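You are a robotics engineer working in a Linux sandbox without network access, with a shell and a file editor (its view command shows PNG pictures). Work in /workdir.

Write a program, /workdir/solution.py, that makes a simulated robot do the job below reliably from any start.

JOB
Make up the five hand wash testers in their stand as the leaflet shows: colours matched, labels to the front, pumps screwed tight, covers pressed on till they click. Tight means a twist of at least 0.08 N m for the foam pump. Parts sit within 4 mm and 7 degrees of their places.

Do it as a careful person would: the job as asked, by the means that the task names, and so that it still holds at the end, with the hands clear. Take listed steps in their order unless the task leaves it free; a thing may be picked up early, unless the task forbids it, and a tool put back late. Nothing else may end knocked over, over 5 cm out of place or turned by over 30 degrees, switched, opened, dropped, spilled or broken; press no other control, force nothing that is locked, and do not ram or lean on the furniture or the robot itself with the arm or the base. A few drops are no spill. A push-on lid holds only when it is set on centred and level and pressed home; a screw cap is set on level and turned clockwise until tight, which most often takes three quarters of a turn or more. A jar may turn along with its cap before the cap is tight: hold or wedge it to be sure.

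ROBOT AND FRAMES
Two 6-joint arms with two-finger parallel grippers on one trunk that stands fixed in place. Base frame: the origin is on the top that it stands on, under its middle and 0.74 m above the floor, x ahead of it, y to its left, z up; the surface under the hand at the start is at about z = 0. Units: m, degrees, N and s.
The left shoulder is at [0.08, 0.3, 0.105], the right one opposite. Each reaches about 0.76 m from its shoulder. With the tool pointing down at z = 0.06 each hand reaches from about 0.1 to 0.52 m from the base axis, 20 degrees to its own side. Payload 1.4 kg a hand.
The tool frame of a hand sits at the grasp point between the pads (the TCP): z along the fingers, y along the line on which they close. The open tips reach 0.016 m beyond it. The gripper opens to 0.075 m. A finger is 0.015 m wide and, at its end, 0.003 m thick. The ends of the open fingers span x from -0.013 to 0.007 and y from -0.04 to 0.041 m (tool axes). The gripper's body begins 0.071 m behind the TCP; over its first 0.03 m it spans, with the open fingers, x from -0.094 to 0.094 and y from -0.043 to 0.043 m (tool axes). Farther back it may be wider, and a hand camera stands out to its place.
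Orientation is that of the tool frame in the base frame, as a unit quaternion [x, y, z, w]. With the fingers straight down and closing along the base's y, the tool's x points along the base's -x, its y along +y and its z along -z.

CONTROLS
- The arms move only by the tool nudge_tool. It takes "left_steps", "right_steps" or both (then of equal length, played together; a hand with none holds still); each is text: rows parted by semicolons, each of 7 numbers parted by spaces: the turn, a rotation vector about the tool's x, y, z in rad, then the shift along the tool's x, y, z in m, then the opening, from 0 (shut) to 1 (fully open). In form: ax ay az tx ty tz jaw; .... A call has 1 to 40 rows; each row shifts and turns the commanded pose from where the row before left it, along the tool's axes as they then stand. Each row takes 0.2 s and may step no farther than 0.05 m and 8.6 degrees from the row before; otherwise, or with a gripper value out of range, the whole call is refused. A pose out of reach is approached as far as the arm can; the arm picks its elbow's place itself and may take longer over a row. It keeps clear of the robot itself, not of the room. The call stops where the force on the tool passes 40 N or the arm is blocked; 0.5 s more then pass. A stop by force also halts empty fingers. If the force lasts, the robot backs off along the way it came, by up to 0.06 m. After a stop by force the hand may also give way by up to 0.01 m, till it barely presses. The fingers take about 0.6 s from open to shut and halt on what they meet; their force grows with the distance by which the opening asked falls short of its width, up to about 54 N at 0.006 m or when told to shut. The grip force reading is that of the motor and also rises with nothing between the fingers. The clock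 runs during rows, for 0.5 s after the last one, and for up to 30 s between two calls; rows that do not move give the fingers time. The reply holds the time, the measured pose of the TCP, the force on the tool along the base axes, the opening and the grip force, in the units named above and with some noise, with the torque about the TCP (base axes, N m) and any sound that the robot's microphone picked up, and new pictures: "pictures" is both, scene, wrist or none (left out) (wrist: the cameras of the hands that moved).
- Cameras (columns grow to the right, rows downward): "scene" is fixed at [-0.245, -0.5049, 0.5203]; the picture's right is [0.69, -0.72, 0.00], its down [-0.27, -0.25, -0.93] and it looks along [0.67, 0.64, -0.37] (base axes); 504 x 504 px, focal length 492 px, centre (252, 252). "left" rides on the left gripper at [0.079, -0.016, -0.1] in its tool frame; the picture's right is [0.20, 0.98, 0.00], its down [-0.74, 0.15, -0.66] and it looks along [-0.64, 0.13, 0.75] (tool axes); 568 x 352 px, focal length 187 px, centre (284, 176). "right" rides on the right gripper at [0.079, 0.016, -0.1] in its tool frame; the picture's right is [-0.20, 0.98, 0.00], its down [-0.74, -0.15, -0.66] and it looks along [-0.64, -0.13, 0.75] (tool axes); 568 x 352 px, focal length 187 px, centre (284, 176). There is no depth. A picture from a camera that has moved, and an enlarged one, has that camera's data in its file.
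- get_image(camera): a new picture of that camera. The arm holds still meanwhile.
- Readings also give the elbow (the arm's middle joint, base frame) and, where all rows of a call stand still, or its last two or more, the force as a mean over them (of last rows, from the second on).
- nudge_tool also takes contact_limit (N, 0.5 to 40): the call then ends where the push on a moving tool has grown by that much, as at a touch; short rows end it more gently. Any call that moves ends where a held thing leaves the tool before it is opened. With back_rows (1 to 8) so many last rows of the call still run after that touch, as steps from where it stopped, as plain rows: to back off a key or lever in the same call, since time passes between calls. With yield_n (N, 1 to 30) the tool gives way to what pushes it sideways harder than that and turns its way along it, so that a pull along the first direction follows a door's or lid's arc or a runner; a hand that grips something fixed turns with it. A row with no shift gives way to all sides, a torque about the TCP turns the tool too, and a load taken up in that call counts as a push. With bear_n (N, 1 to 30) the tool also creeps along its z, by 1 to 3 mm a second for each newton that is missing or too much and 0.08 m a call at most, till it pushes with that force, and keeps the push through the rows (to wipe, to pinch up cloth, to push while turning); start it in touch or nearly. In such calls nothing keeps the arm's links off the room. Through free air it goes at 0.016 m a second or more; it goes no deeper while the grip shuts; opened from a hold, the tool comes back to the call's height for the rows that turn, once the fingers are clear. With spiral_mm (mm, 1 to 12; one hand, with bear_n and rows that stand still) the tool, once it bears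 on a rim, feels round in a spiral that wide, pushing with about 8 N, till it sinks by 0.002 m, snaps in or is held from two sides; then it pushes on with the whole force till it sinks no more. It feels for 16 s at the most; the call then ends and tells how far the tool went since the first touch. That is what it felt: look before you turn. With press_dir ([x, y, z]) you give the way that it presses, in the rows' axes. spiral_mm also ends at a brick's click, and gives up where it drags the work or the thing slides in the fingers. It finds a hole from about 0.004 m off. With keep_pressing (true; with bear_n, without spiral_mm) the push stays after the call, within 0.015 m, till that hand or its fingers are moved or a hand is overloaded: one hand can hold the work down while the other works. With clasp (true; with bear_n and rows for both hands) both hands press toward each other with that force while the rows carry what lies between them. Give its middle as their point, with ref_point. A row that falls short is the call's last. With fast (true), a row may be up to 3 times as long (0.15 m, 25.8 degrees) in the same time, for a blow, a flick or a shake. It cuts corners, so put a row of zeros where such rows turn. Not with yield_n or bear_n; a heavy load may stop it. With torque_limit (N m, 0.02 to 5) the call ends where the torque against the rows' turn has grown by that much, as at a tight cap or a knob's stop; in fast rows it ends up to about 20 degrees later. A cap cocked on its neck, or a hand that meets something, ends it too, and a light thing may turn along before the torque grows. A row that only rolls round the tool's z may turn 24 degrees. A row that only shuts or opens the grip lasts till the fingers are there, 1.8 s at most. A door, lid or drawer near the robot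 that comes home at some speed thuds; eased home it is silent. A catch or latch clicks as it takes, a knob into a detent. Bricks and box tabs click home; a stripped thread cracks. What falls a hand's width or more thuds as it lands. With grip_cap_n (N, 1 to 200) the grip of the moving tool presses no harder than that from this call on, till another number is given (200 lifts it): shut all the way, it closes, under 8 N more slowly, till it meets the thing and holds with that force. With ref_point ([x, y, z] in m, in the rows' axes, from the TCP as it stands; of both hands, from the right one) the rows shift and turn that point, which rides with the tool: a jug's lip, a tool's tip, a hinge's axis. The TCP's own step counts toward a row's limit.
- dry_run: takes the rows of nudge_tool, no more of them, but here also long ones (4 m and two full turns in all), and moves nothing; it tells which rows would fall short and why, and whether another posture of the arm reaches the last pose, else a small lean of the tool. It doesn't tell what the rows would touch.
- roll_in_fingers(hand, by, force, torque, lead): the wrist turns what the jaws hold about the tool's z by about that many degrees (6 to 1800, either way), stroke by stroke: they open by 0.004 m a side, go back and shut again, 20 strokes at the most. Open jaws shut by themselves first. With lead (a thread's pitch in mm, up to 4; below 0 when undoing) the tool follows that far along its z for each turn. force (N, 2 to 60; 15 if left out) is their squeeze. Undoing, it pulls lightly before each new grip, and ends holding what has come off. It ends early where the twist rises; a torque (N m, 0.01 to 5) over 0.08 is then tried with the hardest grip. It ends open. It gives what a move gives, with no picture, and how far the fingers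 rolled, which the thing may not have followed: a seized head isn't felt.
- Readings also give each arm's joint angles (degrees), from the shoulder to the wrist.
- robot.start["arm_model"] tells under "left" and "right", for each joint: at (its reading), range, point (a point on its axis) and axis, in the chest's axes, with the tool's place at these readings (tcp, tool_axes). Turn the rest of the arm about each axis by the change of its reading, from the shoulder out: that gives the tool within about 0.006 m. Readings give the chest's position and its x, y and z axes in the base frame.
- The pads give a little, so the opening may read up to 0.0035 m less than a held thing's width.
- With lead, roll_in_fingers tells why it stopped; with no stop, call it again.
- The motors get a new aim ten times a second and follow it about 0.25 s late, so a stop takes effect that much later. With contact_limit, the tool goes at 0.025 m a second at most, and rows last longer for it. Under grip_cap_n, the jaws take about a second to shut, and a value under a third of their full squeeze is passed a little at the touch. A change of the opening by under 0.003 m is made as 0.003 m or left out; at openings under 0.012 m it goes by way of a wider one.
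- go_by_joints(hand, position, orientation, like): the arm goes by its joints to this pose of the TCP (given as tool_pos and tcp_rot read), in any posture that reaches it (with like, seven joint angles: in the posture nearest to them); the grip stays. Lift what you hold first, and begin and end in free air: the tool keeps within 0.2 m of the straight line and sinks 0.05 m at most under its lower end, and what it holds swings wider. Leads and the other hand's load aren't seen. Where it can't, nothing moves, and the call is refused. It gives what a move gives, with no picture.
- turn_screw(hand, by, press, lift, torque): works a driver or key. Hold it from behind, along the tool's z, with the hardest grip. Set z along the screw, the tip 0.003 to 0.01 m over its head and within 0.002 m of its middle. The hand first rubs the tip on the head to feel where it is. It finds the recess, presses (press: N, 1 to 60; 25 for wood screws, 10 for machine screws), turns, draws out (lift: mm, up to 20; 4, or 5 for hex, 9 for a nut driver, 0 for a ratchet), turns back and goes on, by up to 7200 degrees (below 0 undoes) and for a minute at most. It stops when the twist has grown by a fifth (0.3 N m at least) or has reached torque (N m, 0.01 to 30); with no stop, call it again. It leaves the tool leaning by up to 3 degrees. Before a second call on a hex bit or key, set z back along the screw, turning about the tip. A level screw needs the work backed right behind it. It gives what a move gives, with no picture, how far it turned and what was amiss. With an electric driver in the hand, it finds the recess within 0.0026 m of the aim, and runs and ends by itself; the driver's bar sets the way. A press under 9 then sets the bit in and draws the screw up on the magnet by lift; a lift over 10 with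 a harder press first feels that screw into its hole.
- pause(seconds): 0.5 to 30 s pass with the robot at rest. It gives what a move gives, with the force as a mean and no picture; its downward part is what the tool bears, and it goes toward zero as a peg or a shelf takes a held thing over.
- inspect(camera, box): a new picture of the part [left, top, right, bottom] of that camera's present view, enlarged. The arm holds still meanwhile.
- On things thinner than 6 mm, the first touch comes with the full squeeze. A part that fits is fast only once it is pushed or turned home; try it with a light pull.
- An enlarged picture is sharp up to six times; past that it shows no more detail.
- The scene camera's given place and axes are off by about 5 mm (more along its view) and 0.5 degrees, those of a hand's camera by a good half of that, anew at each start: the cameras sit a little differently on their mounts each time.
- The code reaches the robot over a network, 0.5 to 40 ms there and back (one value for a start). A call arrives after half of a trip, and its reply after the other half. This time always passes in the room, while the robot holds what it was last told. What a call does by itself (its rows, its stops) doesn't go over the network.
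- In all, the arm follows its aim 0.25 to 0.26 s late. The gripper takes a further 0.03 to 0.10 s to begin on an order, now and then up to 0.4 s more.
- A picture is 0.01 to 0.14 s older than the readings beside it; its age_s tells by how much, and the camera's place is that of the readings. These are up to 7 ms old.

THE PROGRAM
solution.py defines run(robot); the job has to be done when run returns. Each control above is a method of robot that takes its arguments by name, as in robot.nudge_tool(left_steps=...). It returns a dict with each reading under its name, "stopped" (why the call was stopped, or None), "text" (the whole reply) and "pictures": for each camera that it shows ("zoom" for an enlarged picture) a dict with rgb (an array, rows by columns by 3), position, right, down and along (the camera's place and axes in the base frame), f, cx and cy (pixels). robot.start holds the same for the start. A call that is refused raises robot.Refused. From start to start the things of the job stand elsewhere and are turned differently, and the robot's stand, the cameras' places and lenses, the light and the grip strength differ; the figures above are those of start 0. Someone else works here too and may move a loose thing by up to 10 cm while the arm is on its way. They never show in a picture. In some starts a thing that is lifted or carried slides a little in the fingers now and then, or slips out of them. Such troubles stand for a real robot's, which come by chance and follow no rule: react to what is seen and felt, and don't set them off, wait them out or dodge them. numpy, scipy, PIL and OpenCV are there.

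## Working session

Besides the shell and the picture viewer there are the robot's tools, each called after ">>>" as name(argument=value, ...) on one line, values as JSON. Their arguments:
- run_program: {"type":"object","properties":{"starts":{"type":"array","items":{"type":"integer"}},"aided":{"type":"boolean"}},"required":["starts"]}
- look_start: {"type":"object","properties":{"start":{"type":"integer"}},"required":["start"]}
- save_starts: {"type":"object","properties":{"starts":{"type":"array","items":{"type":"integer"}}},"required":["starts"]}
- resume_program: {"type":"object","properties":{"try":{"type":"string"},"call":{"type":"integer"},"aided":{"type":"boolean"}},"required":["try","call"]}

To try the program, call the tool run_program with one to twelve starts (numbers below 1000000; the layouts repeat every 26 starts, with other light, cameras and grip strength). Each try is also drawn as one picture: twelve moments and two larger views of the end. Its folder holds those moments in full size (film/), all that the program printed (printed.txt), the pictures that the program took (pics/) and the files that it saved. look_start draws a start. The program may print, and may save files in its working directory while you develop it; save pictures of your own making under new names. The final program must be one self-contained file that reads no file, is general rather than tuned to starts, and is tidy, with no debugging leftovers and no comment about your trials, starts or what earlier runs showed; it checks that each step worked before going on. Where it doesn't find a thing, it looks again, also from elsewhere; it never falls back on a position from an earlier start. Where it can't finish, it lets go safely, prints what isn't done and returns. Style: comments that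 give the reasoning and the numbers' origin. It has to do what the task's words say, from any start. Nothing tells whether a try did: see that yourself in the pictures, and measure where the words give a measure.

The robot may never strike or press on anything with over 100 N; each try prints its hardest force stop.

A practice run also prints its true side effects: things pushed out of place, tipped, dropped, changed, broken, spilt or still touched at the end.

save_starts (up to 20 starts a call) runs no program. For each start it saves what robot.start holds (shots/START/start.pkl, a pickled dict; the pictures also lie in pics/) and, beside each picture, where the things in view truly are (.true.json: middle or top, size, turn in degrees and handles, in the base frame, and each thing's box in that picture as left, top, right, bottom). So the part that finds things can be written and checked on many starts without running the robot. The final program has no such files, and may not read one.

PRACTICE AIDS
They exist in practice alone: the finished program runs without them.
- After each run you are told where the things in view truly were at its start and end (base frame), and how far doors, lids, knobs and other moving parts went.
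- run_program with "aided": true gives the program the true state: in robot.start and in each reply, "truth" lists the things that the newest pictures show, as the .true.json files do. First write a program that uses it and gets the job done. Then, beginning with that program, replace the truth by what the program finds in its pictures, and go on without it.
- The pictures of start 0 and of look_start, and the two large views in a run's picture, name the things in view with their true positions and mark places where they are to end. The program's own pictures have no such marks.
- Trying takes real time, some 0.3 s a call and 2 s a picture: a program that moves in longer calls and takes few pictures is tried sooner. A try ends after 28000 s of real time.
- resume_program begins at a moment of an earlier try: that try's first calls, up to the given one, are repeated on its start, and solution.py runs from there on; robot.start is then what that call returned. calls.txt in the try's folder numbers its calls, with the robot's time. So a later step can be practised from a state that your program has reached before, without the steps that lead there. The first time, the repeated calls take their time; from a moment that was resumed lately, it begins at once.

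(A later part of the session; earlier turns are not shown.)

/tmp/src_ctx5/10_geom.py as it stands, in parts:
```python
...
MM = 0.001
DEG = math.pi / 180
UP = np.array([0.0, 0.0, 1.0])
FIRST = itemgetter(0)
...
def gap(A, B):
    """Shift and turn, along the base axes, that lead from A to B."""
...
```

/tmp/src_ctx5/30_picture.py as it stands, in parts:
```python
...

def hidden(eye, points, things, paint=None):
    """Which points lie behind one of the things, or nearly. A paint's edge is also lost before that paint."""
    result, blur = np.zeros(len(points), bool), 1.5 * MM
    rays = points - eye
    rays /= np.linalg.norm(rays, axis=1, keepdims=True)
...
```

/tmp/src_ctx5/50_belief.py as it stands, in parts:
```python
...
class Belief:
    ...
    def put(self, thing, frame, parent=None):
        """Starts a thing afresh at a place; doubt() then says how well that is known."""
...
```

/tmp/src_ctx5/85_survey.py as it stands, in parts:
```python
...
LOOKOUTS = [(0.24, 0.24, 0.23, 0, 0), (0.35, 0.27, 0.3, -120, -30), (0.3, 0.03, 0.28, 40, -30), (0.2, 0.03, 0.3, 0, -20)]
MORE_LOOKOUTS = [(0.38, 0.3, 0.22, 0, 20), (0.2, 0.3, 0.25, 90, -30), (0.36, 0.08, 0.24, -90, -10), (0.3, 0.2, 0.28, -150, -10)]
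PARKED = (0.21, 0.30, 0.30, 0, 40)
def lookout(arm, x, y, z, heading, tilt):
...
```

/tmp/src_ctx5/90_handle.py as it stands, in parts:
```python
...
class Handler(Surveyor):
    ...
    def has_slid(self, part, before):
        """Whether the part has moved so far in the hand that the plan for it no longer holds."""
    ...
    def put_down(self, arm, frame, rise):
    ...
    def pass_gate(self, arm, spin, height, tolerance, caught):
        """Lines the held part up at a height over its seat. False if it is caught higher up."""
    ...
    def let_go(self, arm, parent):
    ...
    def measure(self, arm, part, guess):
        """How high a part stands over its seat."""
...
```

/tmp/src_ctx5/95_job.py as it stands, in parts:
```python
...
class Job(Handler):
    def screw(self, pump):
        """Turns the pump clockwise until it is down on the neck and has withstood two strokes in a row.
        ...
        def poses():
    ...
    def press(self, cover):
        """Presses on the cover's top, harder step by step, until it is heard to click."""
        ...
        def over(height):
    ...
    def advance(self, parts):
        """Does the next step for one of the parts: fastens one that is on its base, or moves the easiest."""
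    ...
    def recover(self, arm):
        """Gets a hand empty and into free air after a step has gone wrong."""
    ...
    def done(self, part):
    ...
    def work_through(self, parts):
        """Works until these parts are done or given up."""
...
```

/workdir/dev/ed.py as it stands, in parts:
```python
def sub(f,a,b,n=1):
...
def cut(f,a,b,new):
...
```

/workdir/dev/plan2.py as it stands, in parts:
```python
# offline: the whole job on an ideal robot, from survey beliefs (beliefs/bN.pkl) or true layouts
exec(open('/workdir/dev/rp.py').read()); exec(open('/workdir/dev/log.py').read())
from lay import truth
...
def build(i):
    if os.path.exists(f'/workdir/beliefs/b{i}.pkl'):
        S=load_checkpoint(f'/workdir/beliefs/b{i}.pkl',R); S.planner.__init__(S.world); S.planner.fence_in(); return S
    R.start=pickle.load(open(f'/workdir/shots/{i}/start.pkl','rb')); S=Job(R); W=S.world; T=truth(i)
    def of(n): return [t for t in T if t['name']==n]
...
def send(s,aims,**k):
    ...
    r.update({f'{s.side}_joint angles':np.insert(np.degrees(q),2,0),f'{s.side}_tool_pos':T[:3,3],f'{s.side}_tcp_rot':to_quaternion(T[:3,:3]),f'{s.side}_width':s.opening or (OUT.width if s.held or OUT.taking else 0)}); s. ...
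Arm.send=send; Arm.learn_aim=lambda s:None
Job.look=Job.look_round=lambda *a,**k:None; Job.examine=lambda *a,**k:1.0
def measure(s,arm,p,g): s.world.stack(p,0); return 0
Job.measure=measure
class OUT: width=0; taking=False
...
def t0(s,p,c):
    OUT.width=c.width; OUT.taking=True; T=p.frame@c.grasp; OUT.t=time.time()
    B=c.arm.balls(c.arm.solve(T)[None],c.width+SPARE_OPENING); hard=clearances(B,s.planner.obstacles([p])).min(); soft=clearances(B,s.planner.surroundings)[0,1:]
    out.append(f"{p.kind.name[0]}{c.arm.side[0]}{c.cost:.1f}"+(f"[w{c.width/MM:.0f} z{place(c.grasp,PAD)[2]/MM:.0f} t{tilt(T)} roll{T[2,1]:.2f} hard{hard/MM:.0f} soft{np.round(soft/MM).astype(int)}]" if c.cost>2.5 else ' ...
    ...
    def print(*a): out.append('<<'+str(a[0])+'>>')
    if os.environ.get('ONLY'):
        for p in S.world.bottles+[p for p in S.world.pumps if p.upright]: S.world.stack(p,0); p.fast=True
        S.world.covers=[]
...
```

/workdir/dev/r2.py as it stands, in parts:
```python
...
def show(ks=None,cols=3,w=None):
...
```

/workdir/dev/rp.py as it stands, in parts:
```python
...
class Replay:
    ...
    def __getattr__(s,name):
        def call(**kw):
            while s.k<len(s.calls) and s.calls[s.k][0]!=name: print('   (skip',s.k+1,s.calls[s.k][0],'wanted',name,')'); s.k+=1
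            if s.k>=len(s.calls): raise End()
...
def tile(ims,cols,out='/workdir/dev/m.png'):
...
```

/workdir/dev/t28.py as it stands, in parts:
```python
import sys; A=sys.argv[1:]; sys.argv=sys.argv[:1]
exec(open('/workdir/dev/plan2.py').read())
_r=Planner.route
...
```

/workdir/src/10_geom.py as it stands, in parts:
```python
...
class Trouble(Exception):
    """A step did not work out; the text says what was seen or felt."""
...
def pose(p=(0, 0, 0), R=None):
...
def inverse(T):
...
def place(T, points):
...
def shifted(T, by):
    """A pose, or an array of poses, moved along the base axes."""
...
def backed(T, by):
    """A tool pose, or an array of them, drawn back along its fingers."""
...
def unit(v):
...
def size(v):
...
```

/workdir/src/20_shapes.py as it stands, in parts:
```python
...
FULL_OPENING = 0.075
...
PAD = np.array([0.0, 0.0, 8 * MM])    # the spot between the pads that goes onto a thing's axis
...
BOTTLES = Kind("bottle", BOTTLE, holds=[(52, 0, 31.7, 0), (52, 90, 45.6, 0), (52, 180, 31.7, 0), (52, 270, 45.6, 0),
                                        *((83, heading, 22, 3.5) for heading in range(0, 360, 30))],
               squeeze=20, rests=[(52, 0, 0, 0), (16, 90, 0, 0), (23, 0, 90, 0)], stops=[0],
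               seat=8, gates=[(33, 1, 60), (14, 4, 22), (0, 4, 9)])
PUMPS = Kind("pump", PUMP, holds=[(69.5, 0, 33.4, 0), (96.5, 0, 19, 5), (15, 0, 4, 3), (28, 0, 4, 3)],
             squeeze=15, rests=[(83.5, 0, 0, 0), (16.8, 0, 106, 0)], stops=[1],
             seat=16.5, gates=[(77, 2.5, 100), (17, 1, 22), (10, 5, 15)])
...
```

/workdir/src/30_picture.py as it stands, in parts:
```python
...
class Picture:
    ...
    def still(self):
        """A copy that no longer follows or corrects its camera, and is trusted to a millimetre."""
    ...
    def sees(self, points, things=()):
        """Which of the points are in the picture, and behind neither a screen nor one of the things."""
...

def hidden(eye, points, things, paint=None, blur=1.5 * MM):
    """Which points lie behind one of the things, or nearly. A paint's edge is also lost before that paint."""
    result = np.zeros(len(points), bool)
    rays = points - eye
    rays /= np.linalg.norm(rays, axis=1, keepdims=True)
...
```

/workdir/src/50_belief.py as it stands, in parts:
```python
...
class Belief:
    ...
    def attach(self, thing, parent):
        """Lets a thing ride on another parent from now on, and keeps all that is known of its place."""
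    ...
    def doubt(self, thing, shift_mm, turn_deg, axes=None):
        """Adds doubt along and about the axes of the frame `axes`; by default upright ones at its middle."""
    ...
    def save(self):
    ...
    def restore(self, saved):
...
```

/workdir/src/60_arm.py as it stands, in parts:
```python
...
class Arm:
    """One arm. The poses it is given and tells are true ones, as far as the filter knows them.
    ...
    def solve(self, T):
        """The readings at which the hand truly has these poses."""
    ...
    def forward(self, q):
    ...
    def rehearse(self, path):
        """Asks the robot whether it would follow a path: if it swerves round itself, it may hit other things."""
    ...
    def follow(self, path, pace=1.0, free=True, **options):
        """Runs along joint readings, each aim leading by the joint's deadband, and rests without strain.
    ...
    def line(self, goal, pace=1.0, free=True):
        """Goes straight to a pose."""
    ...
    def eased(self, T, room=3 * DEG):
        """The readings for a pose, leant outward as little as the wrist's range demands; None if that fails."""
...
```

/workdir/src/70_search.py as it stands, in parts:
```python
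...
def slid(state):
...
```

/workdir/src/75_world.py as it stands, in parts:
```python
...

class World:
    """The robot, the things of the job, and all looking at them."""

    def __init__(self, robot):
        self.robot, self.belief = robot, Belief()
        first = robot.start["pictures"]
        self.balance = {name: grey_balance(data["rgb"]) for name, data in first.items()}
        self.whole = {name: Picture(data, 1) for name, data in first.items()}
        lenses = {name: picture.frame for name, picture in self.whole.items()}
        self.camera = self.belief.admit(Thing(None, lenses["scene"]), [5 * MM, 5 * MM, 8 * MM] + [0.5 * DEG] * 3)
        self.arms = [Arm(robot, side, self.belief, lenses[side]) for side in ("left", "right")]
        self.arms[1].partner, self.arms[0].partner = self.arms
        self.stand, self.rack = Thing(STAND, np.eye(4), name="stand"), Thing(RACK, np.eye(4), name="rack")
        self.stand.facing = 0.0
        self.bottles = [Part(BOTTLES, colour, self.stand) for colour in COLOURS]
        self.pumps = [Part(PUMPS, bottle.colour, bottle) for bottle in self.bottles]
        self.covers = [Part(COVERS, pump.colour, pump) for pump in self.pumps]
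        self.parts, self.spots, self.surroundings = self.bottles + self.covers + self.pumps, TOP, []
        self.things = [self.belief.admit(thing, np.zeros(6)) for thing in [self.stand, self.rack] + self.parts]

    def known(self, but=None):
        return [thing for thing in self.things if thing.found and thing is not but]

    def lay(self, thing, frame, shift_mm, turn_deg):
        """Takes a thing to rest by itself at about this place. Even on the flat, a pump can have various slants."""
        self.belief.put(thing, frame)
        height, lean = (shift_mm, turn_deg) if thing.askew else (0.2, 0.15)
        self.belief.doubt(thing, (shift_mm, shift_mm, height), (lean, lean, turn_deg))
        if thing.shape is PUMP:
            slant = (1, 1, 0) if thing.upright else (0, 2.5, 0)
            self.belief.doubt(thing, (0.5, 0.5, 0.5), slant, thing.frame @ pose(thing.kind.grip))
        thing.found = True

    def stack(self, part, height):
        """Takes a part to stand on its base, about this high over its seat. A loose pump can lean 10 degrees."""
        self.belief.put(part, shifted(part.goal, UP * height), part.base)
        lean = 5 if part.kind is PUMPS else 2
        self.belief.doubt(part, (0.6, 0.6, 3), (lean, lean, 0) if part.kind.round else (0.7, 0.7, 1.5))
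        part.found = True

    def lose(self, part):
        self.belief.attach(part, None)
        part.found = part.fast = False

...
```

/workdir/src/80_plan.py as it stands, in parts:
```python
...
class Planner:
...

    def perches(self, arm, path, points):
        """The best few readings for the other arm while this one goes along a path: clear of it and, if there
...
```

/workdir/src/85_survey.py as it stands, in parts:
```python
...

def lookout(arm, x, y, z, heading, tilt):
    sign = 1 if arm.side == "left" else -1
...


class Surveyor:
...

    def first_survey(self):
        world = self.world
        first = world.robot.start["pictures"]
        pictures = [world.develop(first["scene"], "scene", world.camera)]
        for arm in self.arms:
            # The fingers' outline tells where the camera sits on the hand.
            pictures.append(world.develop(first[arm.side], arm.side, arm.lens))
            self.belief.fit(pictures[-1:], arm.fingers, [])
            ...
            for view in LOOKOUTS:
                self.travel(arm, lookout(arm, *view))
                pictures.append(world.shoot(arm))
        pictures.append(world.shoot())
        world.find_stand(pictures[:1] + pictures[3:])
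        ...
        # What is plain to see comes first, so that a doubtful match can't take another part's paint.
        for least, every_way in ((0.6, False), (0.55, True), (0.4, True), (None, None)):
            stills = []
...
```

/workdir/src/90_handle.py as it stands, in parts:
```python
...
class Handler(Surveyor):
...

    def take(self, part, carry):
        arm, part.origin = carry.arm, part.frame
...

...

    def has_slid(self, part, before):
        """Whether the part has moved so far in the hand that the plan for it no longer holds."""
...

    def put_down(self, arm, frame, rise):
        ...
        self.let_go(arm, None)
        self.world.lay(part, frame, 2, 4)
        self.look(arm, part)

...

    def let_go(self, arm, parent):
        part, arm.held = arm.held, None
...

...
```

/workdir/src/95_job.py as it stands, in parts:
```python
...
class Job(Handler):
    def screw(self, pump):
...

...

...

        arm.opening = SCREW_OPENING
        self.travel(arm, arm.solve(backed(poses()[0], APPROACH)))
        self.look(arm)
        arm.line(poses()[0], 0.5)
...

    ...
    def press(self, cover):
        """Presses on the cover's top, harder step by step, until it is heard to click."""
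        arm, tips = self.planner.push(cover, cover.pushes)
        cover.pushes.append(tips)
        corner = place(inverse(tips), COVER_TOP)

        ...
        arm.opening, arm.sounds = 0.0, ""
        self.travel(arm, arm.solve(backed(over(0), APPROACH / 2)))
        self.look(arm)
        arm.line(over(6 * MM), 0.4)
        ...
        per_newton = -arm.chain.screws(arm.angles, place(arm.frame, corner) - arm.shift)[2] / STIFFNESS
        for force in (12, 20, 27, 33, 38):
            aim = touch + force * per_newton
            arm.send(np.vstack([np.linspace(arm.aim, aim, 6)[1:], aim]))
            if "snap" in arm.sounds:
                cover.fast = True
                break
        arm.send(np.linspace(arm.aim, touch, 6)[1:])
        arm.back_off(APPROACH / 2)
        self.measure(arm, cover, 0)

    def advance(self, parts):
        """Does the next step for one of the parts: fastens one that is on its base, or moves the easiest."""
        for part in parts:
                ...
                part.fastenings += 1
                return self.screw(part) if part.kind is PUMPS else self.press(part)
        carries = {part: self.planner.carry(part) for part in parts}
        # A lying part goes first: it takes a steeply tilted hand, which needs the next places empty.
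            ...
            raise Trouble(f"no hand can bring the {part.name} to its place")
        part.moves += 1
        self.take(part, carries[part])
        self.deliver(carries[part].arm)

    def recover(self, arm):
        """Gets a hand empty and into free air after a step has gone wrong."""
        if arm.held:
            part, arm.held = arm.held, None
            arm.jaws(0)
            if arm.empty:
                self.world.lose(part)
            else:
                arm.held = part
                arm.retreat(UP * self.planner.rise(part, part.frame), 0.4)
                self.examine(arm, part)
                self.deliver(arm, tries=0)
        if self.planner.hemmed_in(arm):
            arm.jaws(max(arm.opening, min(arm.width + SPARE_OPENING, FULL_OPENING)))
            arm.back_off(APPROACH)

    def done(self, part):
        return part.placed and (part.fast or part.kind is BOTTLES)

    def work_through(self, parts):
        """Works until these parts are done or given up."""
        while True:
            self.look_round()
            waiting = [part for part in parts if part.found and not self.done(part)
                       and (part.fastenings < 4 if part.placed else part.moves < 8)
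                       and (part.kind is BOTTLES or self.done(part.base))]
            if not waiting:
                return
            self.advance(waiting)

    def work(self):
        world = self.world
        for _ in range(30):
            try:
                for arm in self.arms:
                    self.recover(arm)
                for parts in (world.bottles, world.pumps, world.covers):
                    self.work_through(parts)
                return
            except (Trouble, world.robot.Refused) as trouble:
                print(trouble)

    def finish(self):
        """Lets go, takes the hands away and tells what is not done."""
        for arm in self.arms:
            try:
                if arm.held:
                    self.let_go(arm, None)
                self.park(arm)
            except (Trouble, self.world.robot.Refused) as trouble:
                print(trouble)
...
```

```bash
cd /workdir && python3 - <<'E'
import sys; sys.path.insert(0,'/workdir/dev')
from ed import *
sub('30_picture.py','''def hidden(eye, points, things, paint=None, blur=1.5 * MM):''','''def hidden(eye, points, things, paint=None):''')
sub('30_picture.py','''    result = np.zeros(len(points), bool)
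''','''    result, blur = np.zeros(len(points), bool), 1.5 * MM
''')
f='80_plan.py'
cut(f,'''    def perches(''',None,'''    def perches(self, arm, path, part, frame):
        """The best few readings for the other arm while this one goes along a path. They are clear of it and,
        if it works on a part at some frame, have a view of that which runs across that of this hand's camera."""
        other, rows = arm.partner, arm.rows(np.vstack([arm.q, path]), 1.0)
        q = other.solve(np.array([own_side(other, *perch) for perch in PERCHES]))
        q = np.vstack([other.q, q[other.chain.room(q) > 8 * DEG]])
        balls, swept = other.balls(q, other.width), arm.balls(rows, FULL_OPENING)
        effort = np.abs(q - other.q).max(1)
        cost = 0.4 * (effort > 0) + 0.2 * effort + 10 * crowding(clearances(balls, self.obstacles() + self.world.surroundings), FAR)
        if part:
            points, lenses = place(frame, part.shape.corners[::7]), other.forward(q) @ other.lens.state
            eyes, spot = lenses[:, :3, 3], points.mean(0)
            x, y, z = spin(lenses[:, :3, :3].transpose(0, 2, 1), spot - eyes).T
            far, sight = np.linalg.norm(spot - eyes, axis=1), unit(spot - place(arm.forward(rows[-1]), arm.lens.state[:3, 3]))
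            blocked = in_the_way(eyes, points, np.concatenate([balls, np.tile(swept[-1], (len(q), 1, 1))], 1))
            others = [thing for thing in self.world.known(part) if thing is not part.base] + self.world.surroundings
            for k in np.flatnonzero(cost < 3):
                blocked[k] = max(blocked[k], hidden(eyes[k], points, others).mean())
            view = 4 * blocked + 2 * ((spot - eyes) @ sight / far) ** 2 + (far / 0.6) ** 2
            cost += np.where((np.abs(x) < 1.25 * z) & (np.abs(y) < 0.75 * z), view, 7)
        swept = swept.reshape(-1, 4)
        for k, each in enumerate(balls):
            room = (cdist(each[:, :3], swept[:, :3]) - each[:, 3:] - swept[:, 3]).min()
            cost[k] += 8 * crowding(np.array([room]), 0.07) if room > 0.025 else np.inf
        return [q[k] for k in np.argsort(cost)[:4] if np.isfinite(cost[k])]
''')
f='85_survey.py'
cut(f,'''def lookout(''','''    def first_survey''','''def lookout(arm, *view):
    return arm.eased(own_side(arm, *view))


class Surveyor:
    """Moves the arms about to find the things."""

    def __init__(self, robot):
        self.world = World(robot)
        self.planner = Planner(self.world)
        self.belief, self.arms = self.world.belief, self.world.arms

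    def shift(self, arm, choices):
        """Takes an arm round the other one to the first of these readings that it can get to."""
        for q in choices:
            way = [] if np.array_equal(q, arm.q) else self.planner.route(arm, q, arm.partner.body)
            if way:
                arm.rehearse(way)
                arm.follow(way)
            if way is not None:
                return bool(way)
        raise Trouble(f"the {arm.side} arm can't get out of the way")

    def park(self, arm):
        self.shift(arm, [lookout(arm, *PARKED)])

    def travel(self, arm, path, part=None, frame=None):
        """Takes an arm to the first of the readings, with the other one clear of them all and watching the part."""
        way = self.planner.route(arm, path[0]) if arm.chain.room(np.array(path)).min() > 0 else None
        if way is None:
            raise Trouble(f"the {arm.side} arm has no clear way")
        if self.shift(arm.partner, self.planner.perches(arm, way + list(path), part, frame)) and part:
            self.look(arm.partner)
        arm.rehearse(way + list(path))
        arm.follow(way)

    def look(self, arm, wanted=None):
        """Corrects the belief by a hand's whole picture, which also shows whether things have been moved,
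        and by the other cameras' close views of a part that it is after."""
        world = self.world
        world.allow_for_touches(wanted)
        pictures = [world.shoot(arm)]
        if wanted:
            pictures += world.close_views([arm.partner, None], grown(wanted, 15 * MM))
        world.follow_up(pictures, world.fit(*pictures), wanted)
        world.read_faces(*pictures)

    def examine(self, arm, part):
        """Corrects the belief by close views of a part, and tells how much of its outline they show.

        One camera judges distance badly, so all three are used.
        """
        world, held = self.world, part is arm.held
        world.allow_for_touches()
        near_goal = size(gap(part.frame, part.goal)[:3]) < 0.1
        frames = [part.frame, part.goal if near_goal else shifted(part.frame, -UP * SLIDE * held)]
        pictures = world.close_views([arm, arm.partner, None], np.vstack([place(T, part.shape.corners) for T in frames]))
        share = self.fit_in_hand(arm, pictures) if held else share_met(world.fit(*pictures)[part])
        world.read_faces(*pictures)
        return share

    def fit_in_hand(self, arm, pictures):
        """A held part can slide along the pads and swing between them: it has, if that fits clearly better."""
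        part, belief = arm.held, self.belief

        def trials():
            yield part.state, 0.5, 1.0
            if best[0] < 0.6:
                yield part.state, 4, 0.85
            if best[0] < 0.5:
                for frame in likeliest(part, arm.frame @ slid(part.state), pictures, self.world.known(part), 4):
                    yield inverse(arm.frame) @ frame, 4, 0.8

        saved, best = belief.save(), (-1, None)
        for part.state, amount, discount in trials():
            belief.doubt(part, np.array([1, 0.2, 1]) * amount, np.array([0.4, 1.6, 0.4]) * amount, arm.frame @ pose(PAD))
            best = max(best, (discount * share_met(self.world.fit(*pictures)[part]), belief.save()), key=FIRST)
            belief.restore(saved)
        belief.restore(best[1])
        return best[0]

    def seen_on_base(self, arm, part, height, least):
        """Whether close views show a part on its base, about this high over its seat. If not, it is lost."""
        saved = self.belief.save()
        for lean in (2,) if part.kind is not PUMPS else (5, 12):
            self.world.stack(part, height, lean)
            if self.examine(arm, part) > least:
                return True
            self.belief.restore(saved)
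        self.world.lose(part)
        return False

''')
sub(f,'''world.develop(first["scene"], "scene", world.camera)''','world.develop(first["scene"])')
sub(f,'''world.develop(first[arm.side], arm.side, arm.lens)''','world.develop(first[arm.side], arm)')
sub(f,'''        for arm in self.arms:
            for view in LOOKOUTS:
                self.travel(arm, lookout(arm, *view))
''','''        for arm in self.arms:
            if arm.side == "right":
                self.park(arm.partner)
            for view in LOOKOUTS:
                self.travel(arm, [lookout(arm, *view)])
''')
sub(f,'''                self.travel(arm, lookout(arm, *view))
                pictures.append(world.shoot(arm))
                world.find_stand''','''                self.travel(arm, [lookout(arm, *view)])
                pictures.append(world.shoot(arm))
                world.find_stand''')
cut(f,'''        for least, every_way in''',None,'''        for least, ways in ((0.6, 1), (0.55, 2), (0.4, 2), (None, None)):
            stills = []
            for picture in pictures:
                world.recall(picture)
                world.fit(picture)
                world.read_faces(picture)
                stills.append(picture.still())
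            world.count_pockets(stills)
            for part in world.parts:
                if least and not part.found:
                    world.find(part, stills, least, ways)
            if least and not world.rack.found:
                world.find_rack(stills)
            self.planner.fence_in(stills)
        return stills

    def look_round(self):
        """Looks from one place after another until no part is missing and each standing bottle's front is known."""
        world, stills = self.world, []

        def open_questions():
            return [part for part in world.parts if not part.sought
                    and (not part.found or (part.kind is BOTTLES and part.upright and part.facing < 1.5))]

        if not open_questions():
            return
        near = open_questions()[0].frame[:3, 3]
        views = [(arm, lookout(arm, *view)) for view in LOOKOUTS + MORE_LOOKOUTS for arm in self.arms]
        views.sort(key=lambda view: size(view[0].forward(view[1])[:2, 3] - near[:2]))
        for arm, q in [(None, None)] + [(arm, None) for arm in self.arms] + views:
            if q is not None:
                self.travel(arm, [q])
            picture = world.shoot(arm)
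            world.follow_up([picture], world.fit(picture), None)
            world.read_faces(picture)
            stills.append(picture.still())
            # The fewer the pictures, the better a match has to be.
            for part in open_questions():
                if not part.found and len(stills) > 2:
                    self.search(arm, part, stills, max(0.7 - 0.025 * len(stills), 0.4))
            if not open_questions():
                return
        for part in open_questions():
            part.sought = True

    def search(self, arm, part, stills, least):
        """Looks for a missing part in the pictures. One that was lost over its seat may well have fallen into it."""
        if part.moves and size(gap(part.frame, part.goal)[:2]) < 0.05:
            if any(self.seen_on_base(arm, part, part.kind.gates[-1, 0] * share, least) for share in (0.8, 0.2)):
                return
        self.world.find(part, stills, least, 3 if len(stills) > 4 else 2)
        self.world.read_faces(*stills)
''')
f='75_world.py'
cut(f,'''    def stack(''','''    def lose''','''    def stack(self, part, height, lean_deg):
        """Takes a part to stand on its base, about this high over its seat."""
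        self.belief.put(part, shifted(part.goal, UP * height), part.base)
        self.belief.doubt(part, (0.6, 0.6, 3), (lean_deg, lean_deg, 0) if part.kind.round else (0.7, 0.7, 1.5))
        part.found, part.askew = True, False

''')
sub(f,'''

class World:''','''

def grown(thing, margin):
    """The corners of a box round a thing, with a margin."""
    return place(thing.frame, list(itertools.product(*zip(thing.shape.low - margin, thing.shape.high + margin))))


class World:''')
f='90_handle.py'
cut(f,'''    def take(''','''    def has_slid''','''    def __init__(self, robot):
        super().__init__(robot)
        self.attempt = None

    def approach(self, arm, part, frame, start, work):
        """Brings the hand to the pose `start`, from where it will work at other poses on a part at this frame."""
        self.attempt = part, (arm, work[-1])
        self.travel(arm, arm.solve(np.array([start, *work])), part, frame)

    def shun_attempt(self):
        """Has the planner try something else than what has just gone wrong."""
        if self.attempt:
            part, how = self.attempt
            part.shunned.append(how)
        self.attempt = None

    def take(self, part, carry):
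        arm, part.origin = carry.arm, part.frame
        arm.opening, planned = min(carry.width + SPARE_OPENING, FULL_OPENING), part.frame @ carry.grasp
        self.approach(arm, part, part.frame, backed(planned, APPROACH), [planned])
        for distance in (APPROACH / 3, 0):
            self.look(arm, part)
            change = gap(planned, part.frame @ carry.grasp)
            if not part.found or size(change[:3]) > 6 * MM or size(change[3:]) > 8 * DEG:
                self.attempt = None
                raise Trouble(f"the {part.name} is not as it was")
            arm.line(backed(part.frame @ carry.grasp, distance), 0.5)
        self.look(arm)
        arm.settle(part.frame @ carry.grasp, 1.5 * MM, PAD)
        rise, opening = self.planner.rise(part, part.frame), arm.opening
        arm.jaws(0, part.kind.squeeze)
        if arm.empty or abs(arm.width - carry.width) > 4 * MM:
            arm.jaws(opening)
            self.world.lose(part)
            raise Trouble(f"the fingers did not close on the {part.name}")
        self.belief.attach(part, arm)
        arm.held, arm.sounds = part, ""
        self.belief.doubt(part, (0.7, 1.5, 0.3), (1, 1, 3), arm.frame @ pose(PAD))
        arm.retreat(UP * rise, 0.4)
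        self.examine(arm, part)

    def hold_at(self, arm, frame, height):
        """The hand's pose that has the held part at a height over the frame."""
        return shifted(frame @ inverse(arm.held.state), UP * height)

    def deliver(self, arm, tries=4):
        """Takes the held part to its seat, or to a stopover on the way there; failing that, back."""
        part = arm.held
        for left in range(tries, -1, -1):
            home, frame = self.planner.destination(arm, onward=left > 0)
            spin, rise, in_hand = inverse(part.goal) @ frame, self.planner.rise(part, frame), part.state
            above = [self.hold_at(arm, frame, rise + more) for more in (SLIDE, SLIDE / 2, 0)]
            start = next((T for T in above if arm.chain.room(arm.solve(T)) > 2 * DEG), above[-1])
            self.approach(arm, part, frame, start, [self.hold_at(arm, frame, 0)])
            self.look(arm)
            seen = self.examine(arm, part) > 0.2
            if left and (self.has_slid(part, in_hand) or (home and not seen)):
                continue
            if not home:
                return self.put_down(arm, frame, rise)
            if all(self.pass_gate(arm, spin, *gate) for gate in part.kind.gates):
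                part.fast = "snap" in arm.sounds
                self.let_go(arm, part.base)
                return self.measure(arm, part, min(part.state[2, 3] - part.seat[2, 3], part.kind.gates[-1, 0]))
            self.shun_attempt()
            arm.retreat(UP * (rise - gap(part.goal, part.frame)[2]), 0.3)
            self.examine(arm, part)

''')
sub(f,'''        self.world.lay(part, frame, 2, 4)
''','''        part.askew &= frame is part.origin
        self.world.lay(part, frame, 2, 4)
''')
cut(f,'''            self.examine(arm, part)
            miss = gap(part.goal @ spin''','''    def let_go''','''            seen = self.examine(arm, part) > 0.2
            miss = gap(part.goal @ spin, part.frame)
            if miss[2] > caught or self.has_slid(part, in_hand) or not (seen or height < part.kind.gates[0, 0]):
                return False
            # The joints move in jerks of a millimetre or so: what is nearly good will do after some tries.
            if size(miss[:2]) + 0.02 * size(miss[3:]) < tolerance + attempt * 0.25 * MM:
                return True
        return size(miss[:2]) < tolerance + 2 * MM

''')
sub(f,'''        part.askew &= frame is part.origin
''','''        part.askew &= np.allclose(frame[:, 3], part.origin[:, 3])
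''')
f='95_job.py'
sub(f,'''        self.travel(arm, arm.solve(backed(poses()[0], APPROACH)))
''','''        self.approach(arm, pump, pump.goal, backed(poses()[0], APPROACH), poses())
''')
sub(f,'''        arm, tips = self.planner.push(cover, cover.pushes)
        cover.pushes.append(tips)
''','''        arm, tips = self.planner.push(cover)
''')
sub(f,'''        self.travel(arm, arm.solve(backed(over(0), APPROACH / 2)))
''','''        self.approach(arm, cover, cover.goal, backed(over(0), APPROACH / 2), [over(0)])
''')
cut(f,'''        for force in (12''','''    def advance''','''        try:
            for force in (12, 20, 27, 33, 38):
                if "snap" not in arm.sounds:
                    aim = touch + force * per_newton
                    arm.send(np.vstack([np.linspace(arm.aim, aim, 6)[1:], aim]))
        finally:
            cover.fast = "snap" in arm.sounds
        arm.send(np.linspace(arm.aim, touch, 6)[1:])
        arm.back_off(APPROACH / 2)
        self.measure(arm, cover, 0)

''')
sub(f,'''                return self.screw(part) if part.kind is PUMPS else self.press(part)
''','''                (self.screw if part.kind is PUMPS else self.press)(part)
                if not part.fast:
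                    raise Trouble(f"the {part.name} is not fast yet")
                return
''')
sub(f,'''        part.moves += 1
        self.take''','''        part.moves += 1
        self.take''')
cut(f,'''    def recover(''','''    def done''','''    def recover(self, arm):
        """Gets a hand empty and into free air after a step has gone wrong."""
        if arm.held:
            # When a thing leaves them, the fingers halt; shutting them tells whether it is still there.
            part, arm.held = arm.held, None
            arm.jaws(0)
            if arm.empty:
                self.world.lose(part)
            else:
                arm.held = part
                arm.retreat(UP * self.planner.rise(part, part.frame), 0.4)
                self.examine(arm, part)
                self.deliver(arm, tries=0)
        if not arm.empty and not arm.opening:
            arm.jaws(min(arm.width + SPARE_OPENING, FULL_OPENING))
        if self.planner.hemmed_in(arm):
            arm.back_off(APPROACH)

''')
cut(f,'''    def work_through(''','''    def finish''','''    def work_through(self, parts):
        """Works until these parts are done or given up."""
        while True:
            self.attempt = None
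            self.look_round()
            waiting = [part for part in parts if part.found and not self.done(part)
                       and (part.fastenings < 5 if part.placed else part.moves < 14)
                       and (part.kind is BOTTLES or self.done(part.base))]
            if not waiting:
                return
            self.advance(waiting)

    def work(self):
        """Bottles, then pumps, then covers, as the leaflet has it. After any trouble it goes on from what it sees."""
        world, looked_again = self.world, False
        for _ in range(60):
            try:
                for arm in self.arms:
                    self.recover(arm)
                for parts in (world.bottles, world.pumps, world.covers):
                    self.work_through(parts)
                if looked_again or all(part.found for part in world.parts):
                    return
                # What was hidden before may be in view now that the top is clear.
                for part in world.parts:
                    part.sought, looked_again = False, True
            except (Trouble, world.robot.Refused) as trouble:
                print(trouble)
                self.shun_attempt()

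''')
sub(f,'''        for arm in self.arms:
            try:
                if arm.held:
                    self.let_go(arm, None)
                self.park(arm)
''','''        # The arm that has reached farther over goes first.
        for arm in sorted(self.arms, key=lambda each: each.sign * each.frame[1, 3]):
            try:
                if arm.held:
                    self.let_go(arm, None)
                self.park(arm)
''')
# ---- dev
sub('/workdir/dev/rp.py','''            while s.k<len(s.calls) and''','''            if name=='dry_run' and (s.k>=len(s.calls) or s.calls[s.k][0]!=name): return {'every row is in reach':True}
            while s.k<len(s.calls) and''')
f='/workdir/dev/plan2.py'
sub(f,'S.planner.__init__(S.world); S.planner.fence_in(); return S','S.planner.fixed=S.planner.own+S.planner.fixed[3:]; return S')
sub(f,'    S.planner.fence_in()\n','''    global wall_seam
    wall_seam=lambda p,y: min(w for w in (.443,.493,.543,.62) if w>y+.018)
    S.planner.fence_in([])
''')
sub(f,'Arm.learn_aim=lambda s:None','Arm.learn_aim=Arm.rehearse=lambda *s:None')
sub(f,'s.world.stack(p,0)','s.world.stack(p,0,2)'); sub(f,'S.world.stack(p,0)','S.world.stack(p,0,2)')
sub(f,'s.planner.obstacles([p])','s.planner.obstacles(p)'); sub(f,'s.planner.surroundings','s.world.surroundings')
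E
python3 dev/t26.py runs/028_start{30,35} 2>&1 | tail
```

```text
4 45s gauge -1,1,-0.2 median 1.0 bad [] missing [] | lean 106 106 heading -8 [-0.9, 0.7, 0.3]
9 66s gauge -1,2,-0.3 median 1.1 bad ['green bottle:yaw-4'] missing [] | lean 98 106 heading -137 [-1.3, 0.1, 2.0]
```

```bash
cd /workdir && ls && wc -l src/*.py dev/*.py
```

```text
beliefs
dev
pics
runs
shots
solution.py
src
start0
stills
   126 src/10_geom.py
   184 src/20_shapes.py
   189 src/30_picture.py
    81 src/40_chain.py
   185 src/50_belief.py
   237 src/60_arm.py
   172 src/70_search.py
   273 src/75_world.py
   274 src/80_plan.py
   179 src/85_survey.py
   112 src/90_handle.py
   176 src/95_job.py
    70 dev/ba.py
     4 dev/build.py
    12 dev/calls.py
    27 dev/col.py
    12 dev/crop.py
    10 dev/crop2.py
     6 dev/ed.py
    29 dev/follow.py
    78 dev/full.py
    36 dev/kin.py
    13 dev/lay.py
    33 dev/log.py
     7 dev/m2.py
    11 dev/m3.py
    18 dev/m4.py
    22 dev/meas.py
    11 dev/mm.py
    10 dev/mont.py
    17 dev/mv.py
     7 dev/mv2.py
    22 dev/mv3.py
     9 dev/p1.py
    11 dev/pf.py
    27 dev/plan1.py
    55 dev/plan2.py
    12 dev/r1.py
    34 dev/r2.py
    46 dev/rp.py
     6 dev/stop.py
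     2 dev/sv.py
    22 dev/t1.py
    23 dev/t10.py
    12 dev/t11.py
    14 dev/t12.py
    26 dev/t13.py
     9 dev/t14.py
    22 dev/t15.py
    14 dev/t16.py
    10 dev/t17.py
    11 dev/t18.py
    17 dev/t19.py
    65 dev/t2.py
    12 dev/t20.py
    16 dev/t21.py
    11 dev/t22.py
     6 dev/t23.py
    13 dev/t24.py
    23 dev/t25.py
    10 dev/t26.py
    13 dev/t27.py
    12 dev/t28.py
    30 dev/t3.py
    11 dev/t30.py
     9 dev/t31.py
    15 dev/t32.py
     6 dev/t33.py
     5 dev/t34.py
    27 dev/t4.py
    20 dev/t5.py
    15 dev/t6.py
    11 dev/t7.py
    17 dev/t8.py
    35 dev/t9.py
     9 dev/tw.py
    56 dev/x0.py
    41 dev/x1.py
    16 dev/x10.py
    28 dev/x2.py
    16 dev/x3.py
     8 dev/x4.py
    14 dev/x5.py
    33 dev/x6.py
    40 dev/x7.py
    11 dev/x8.py
    11 dev/x9.py
  3690 total
```

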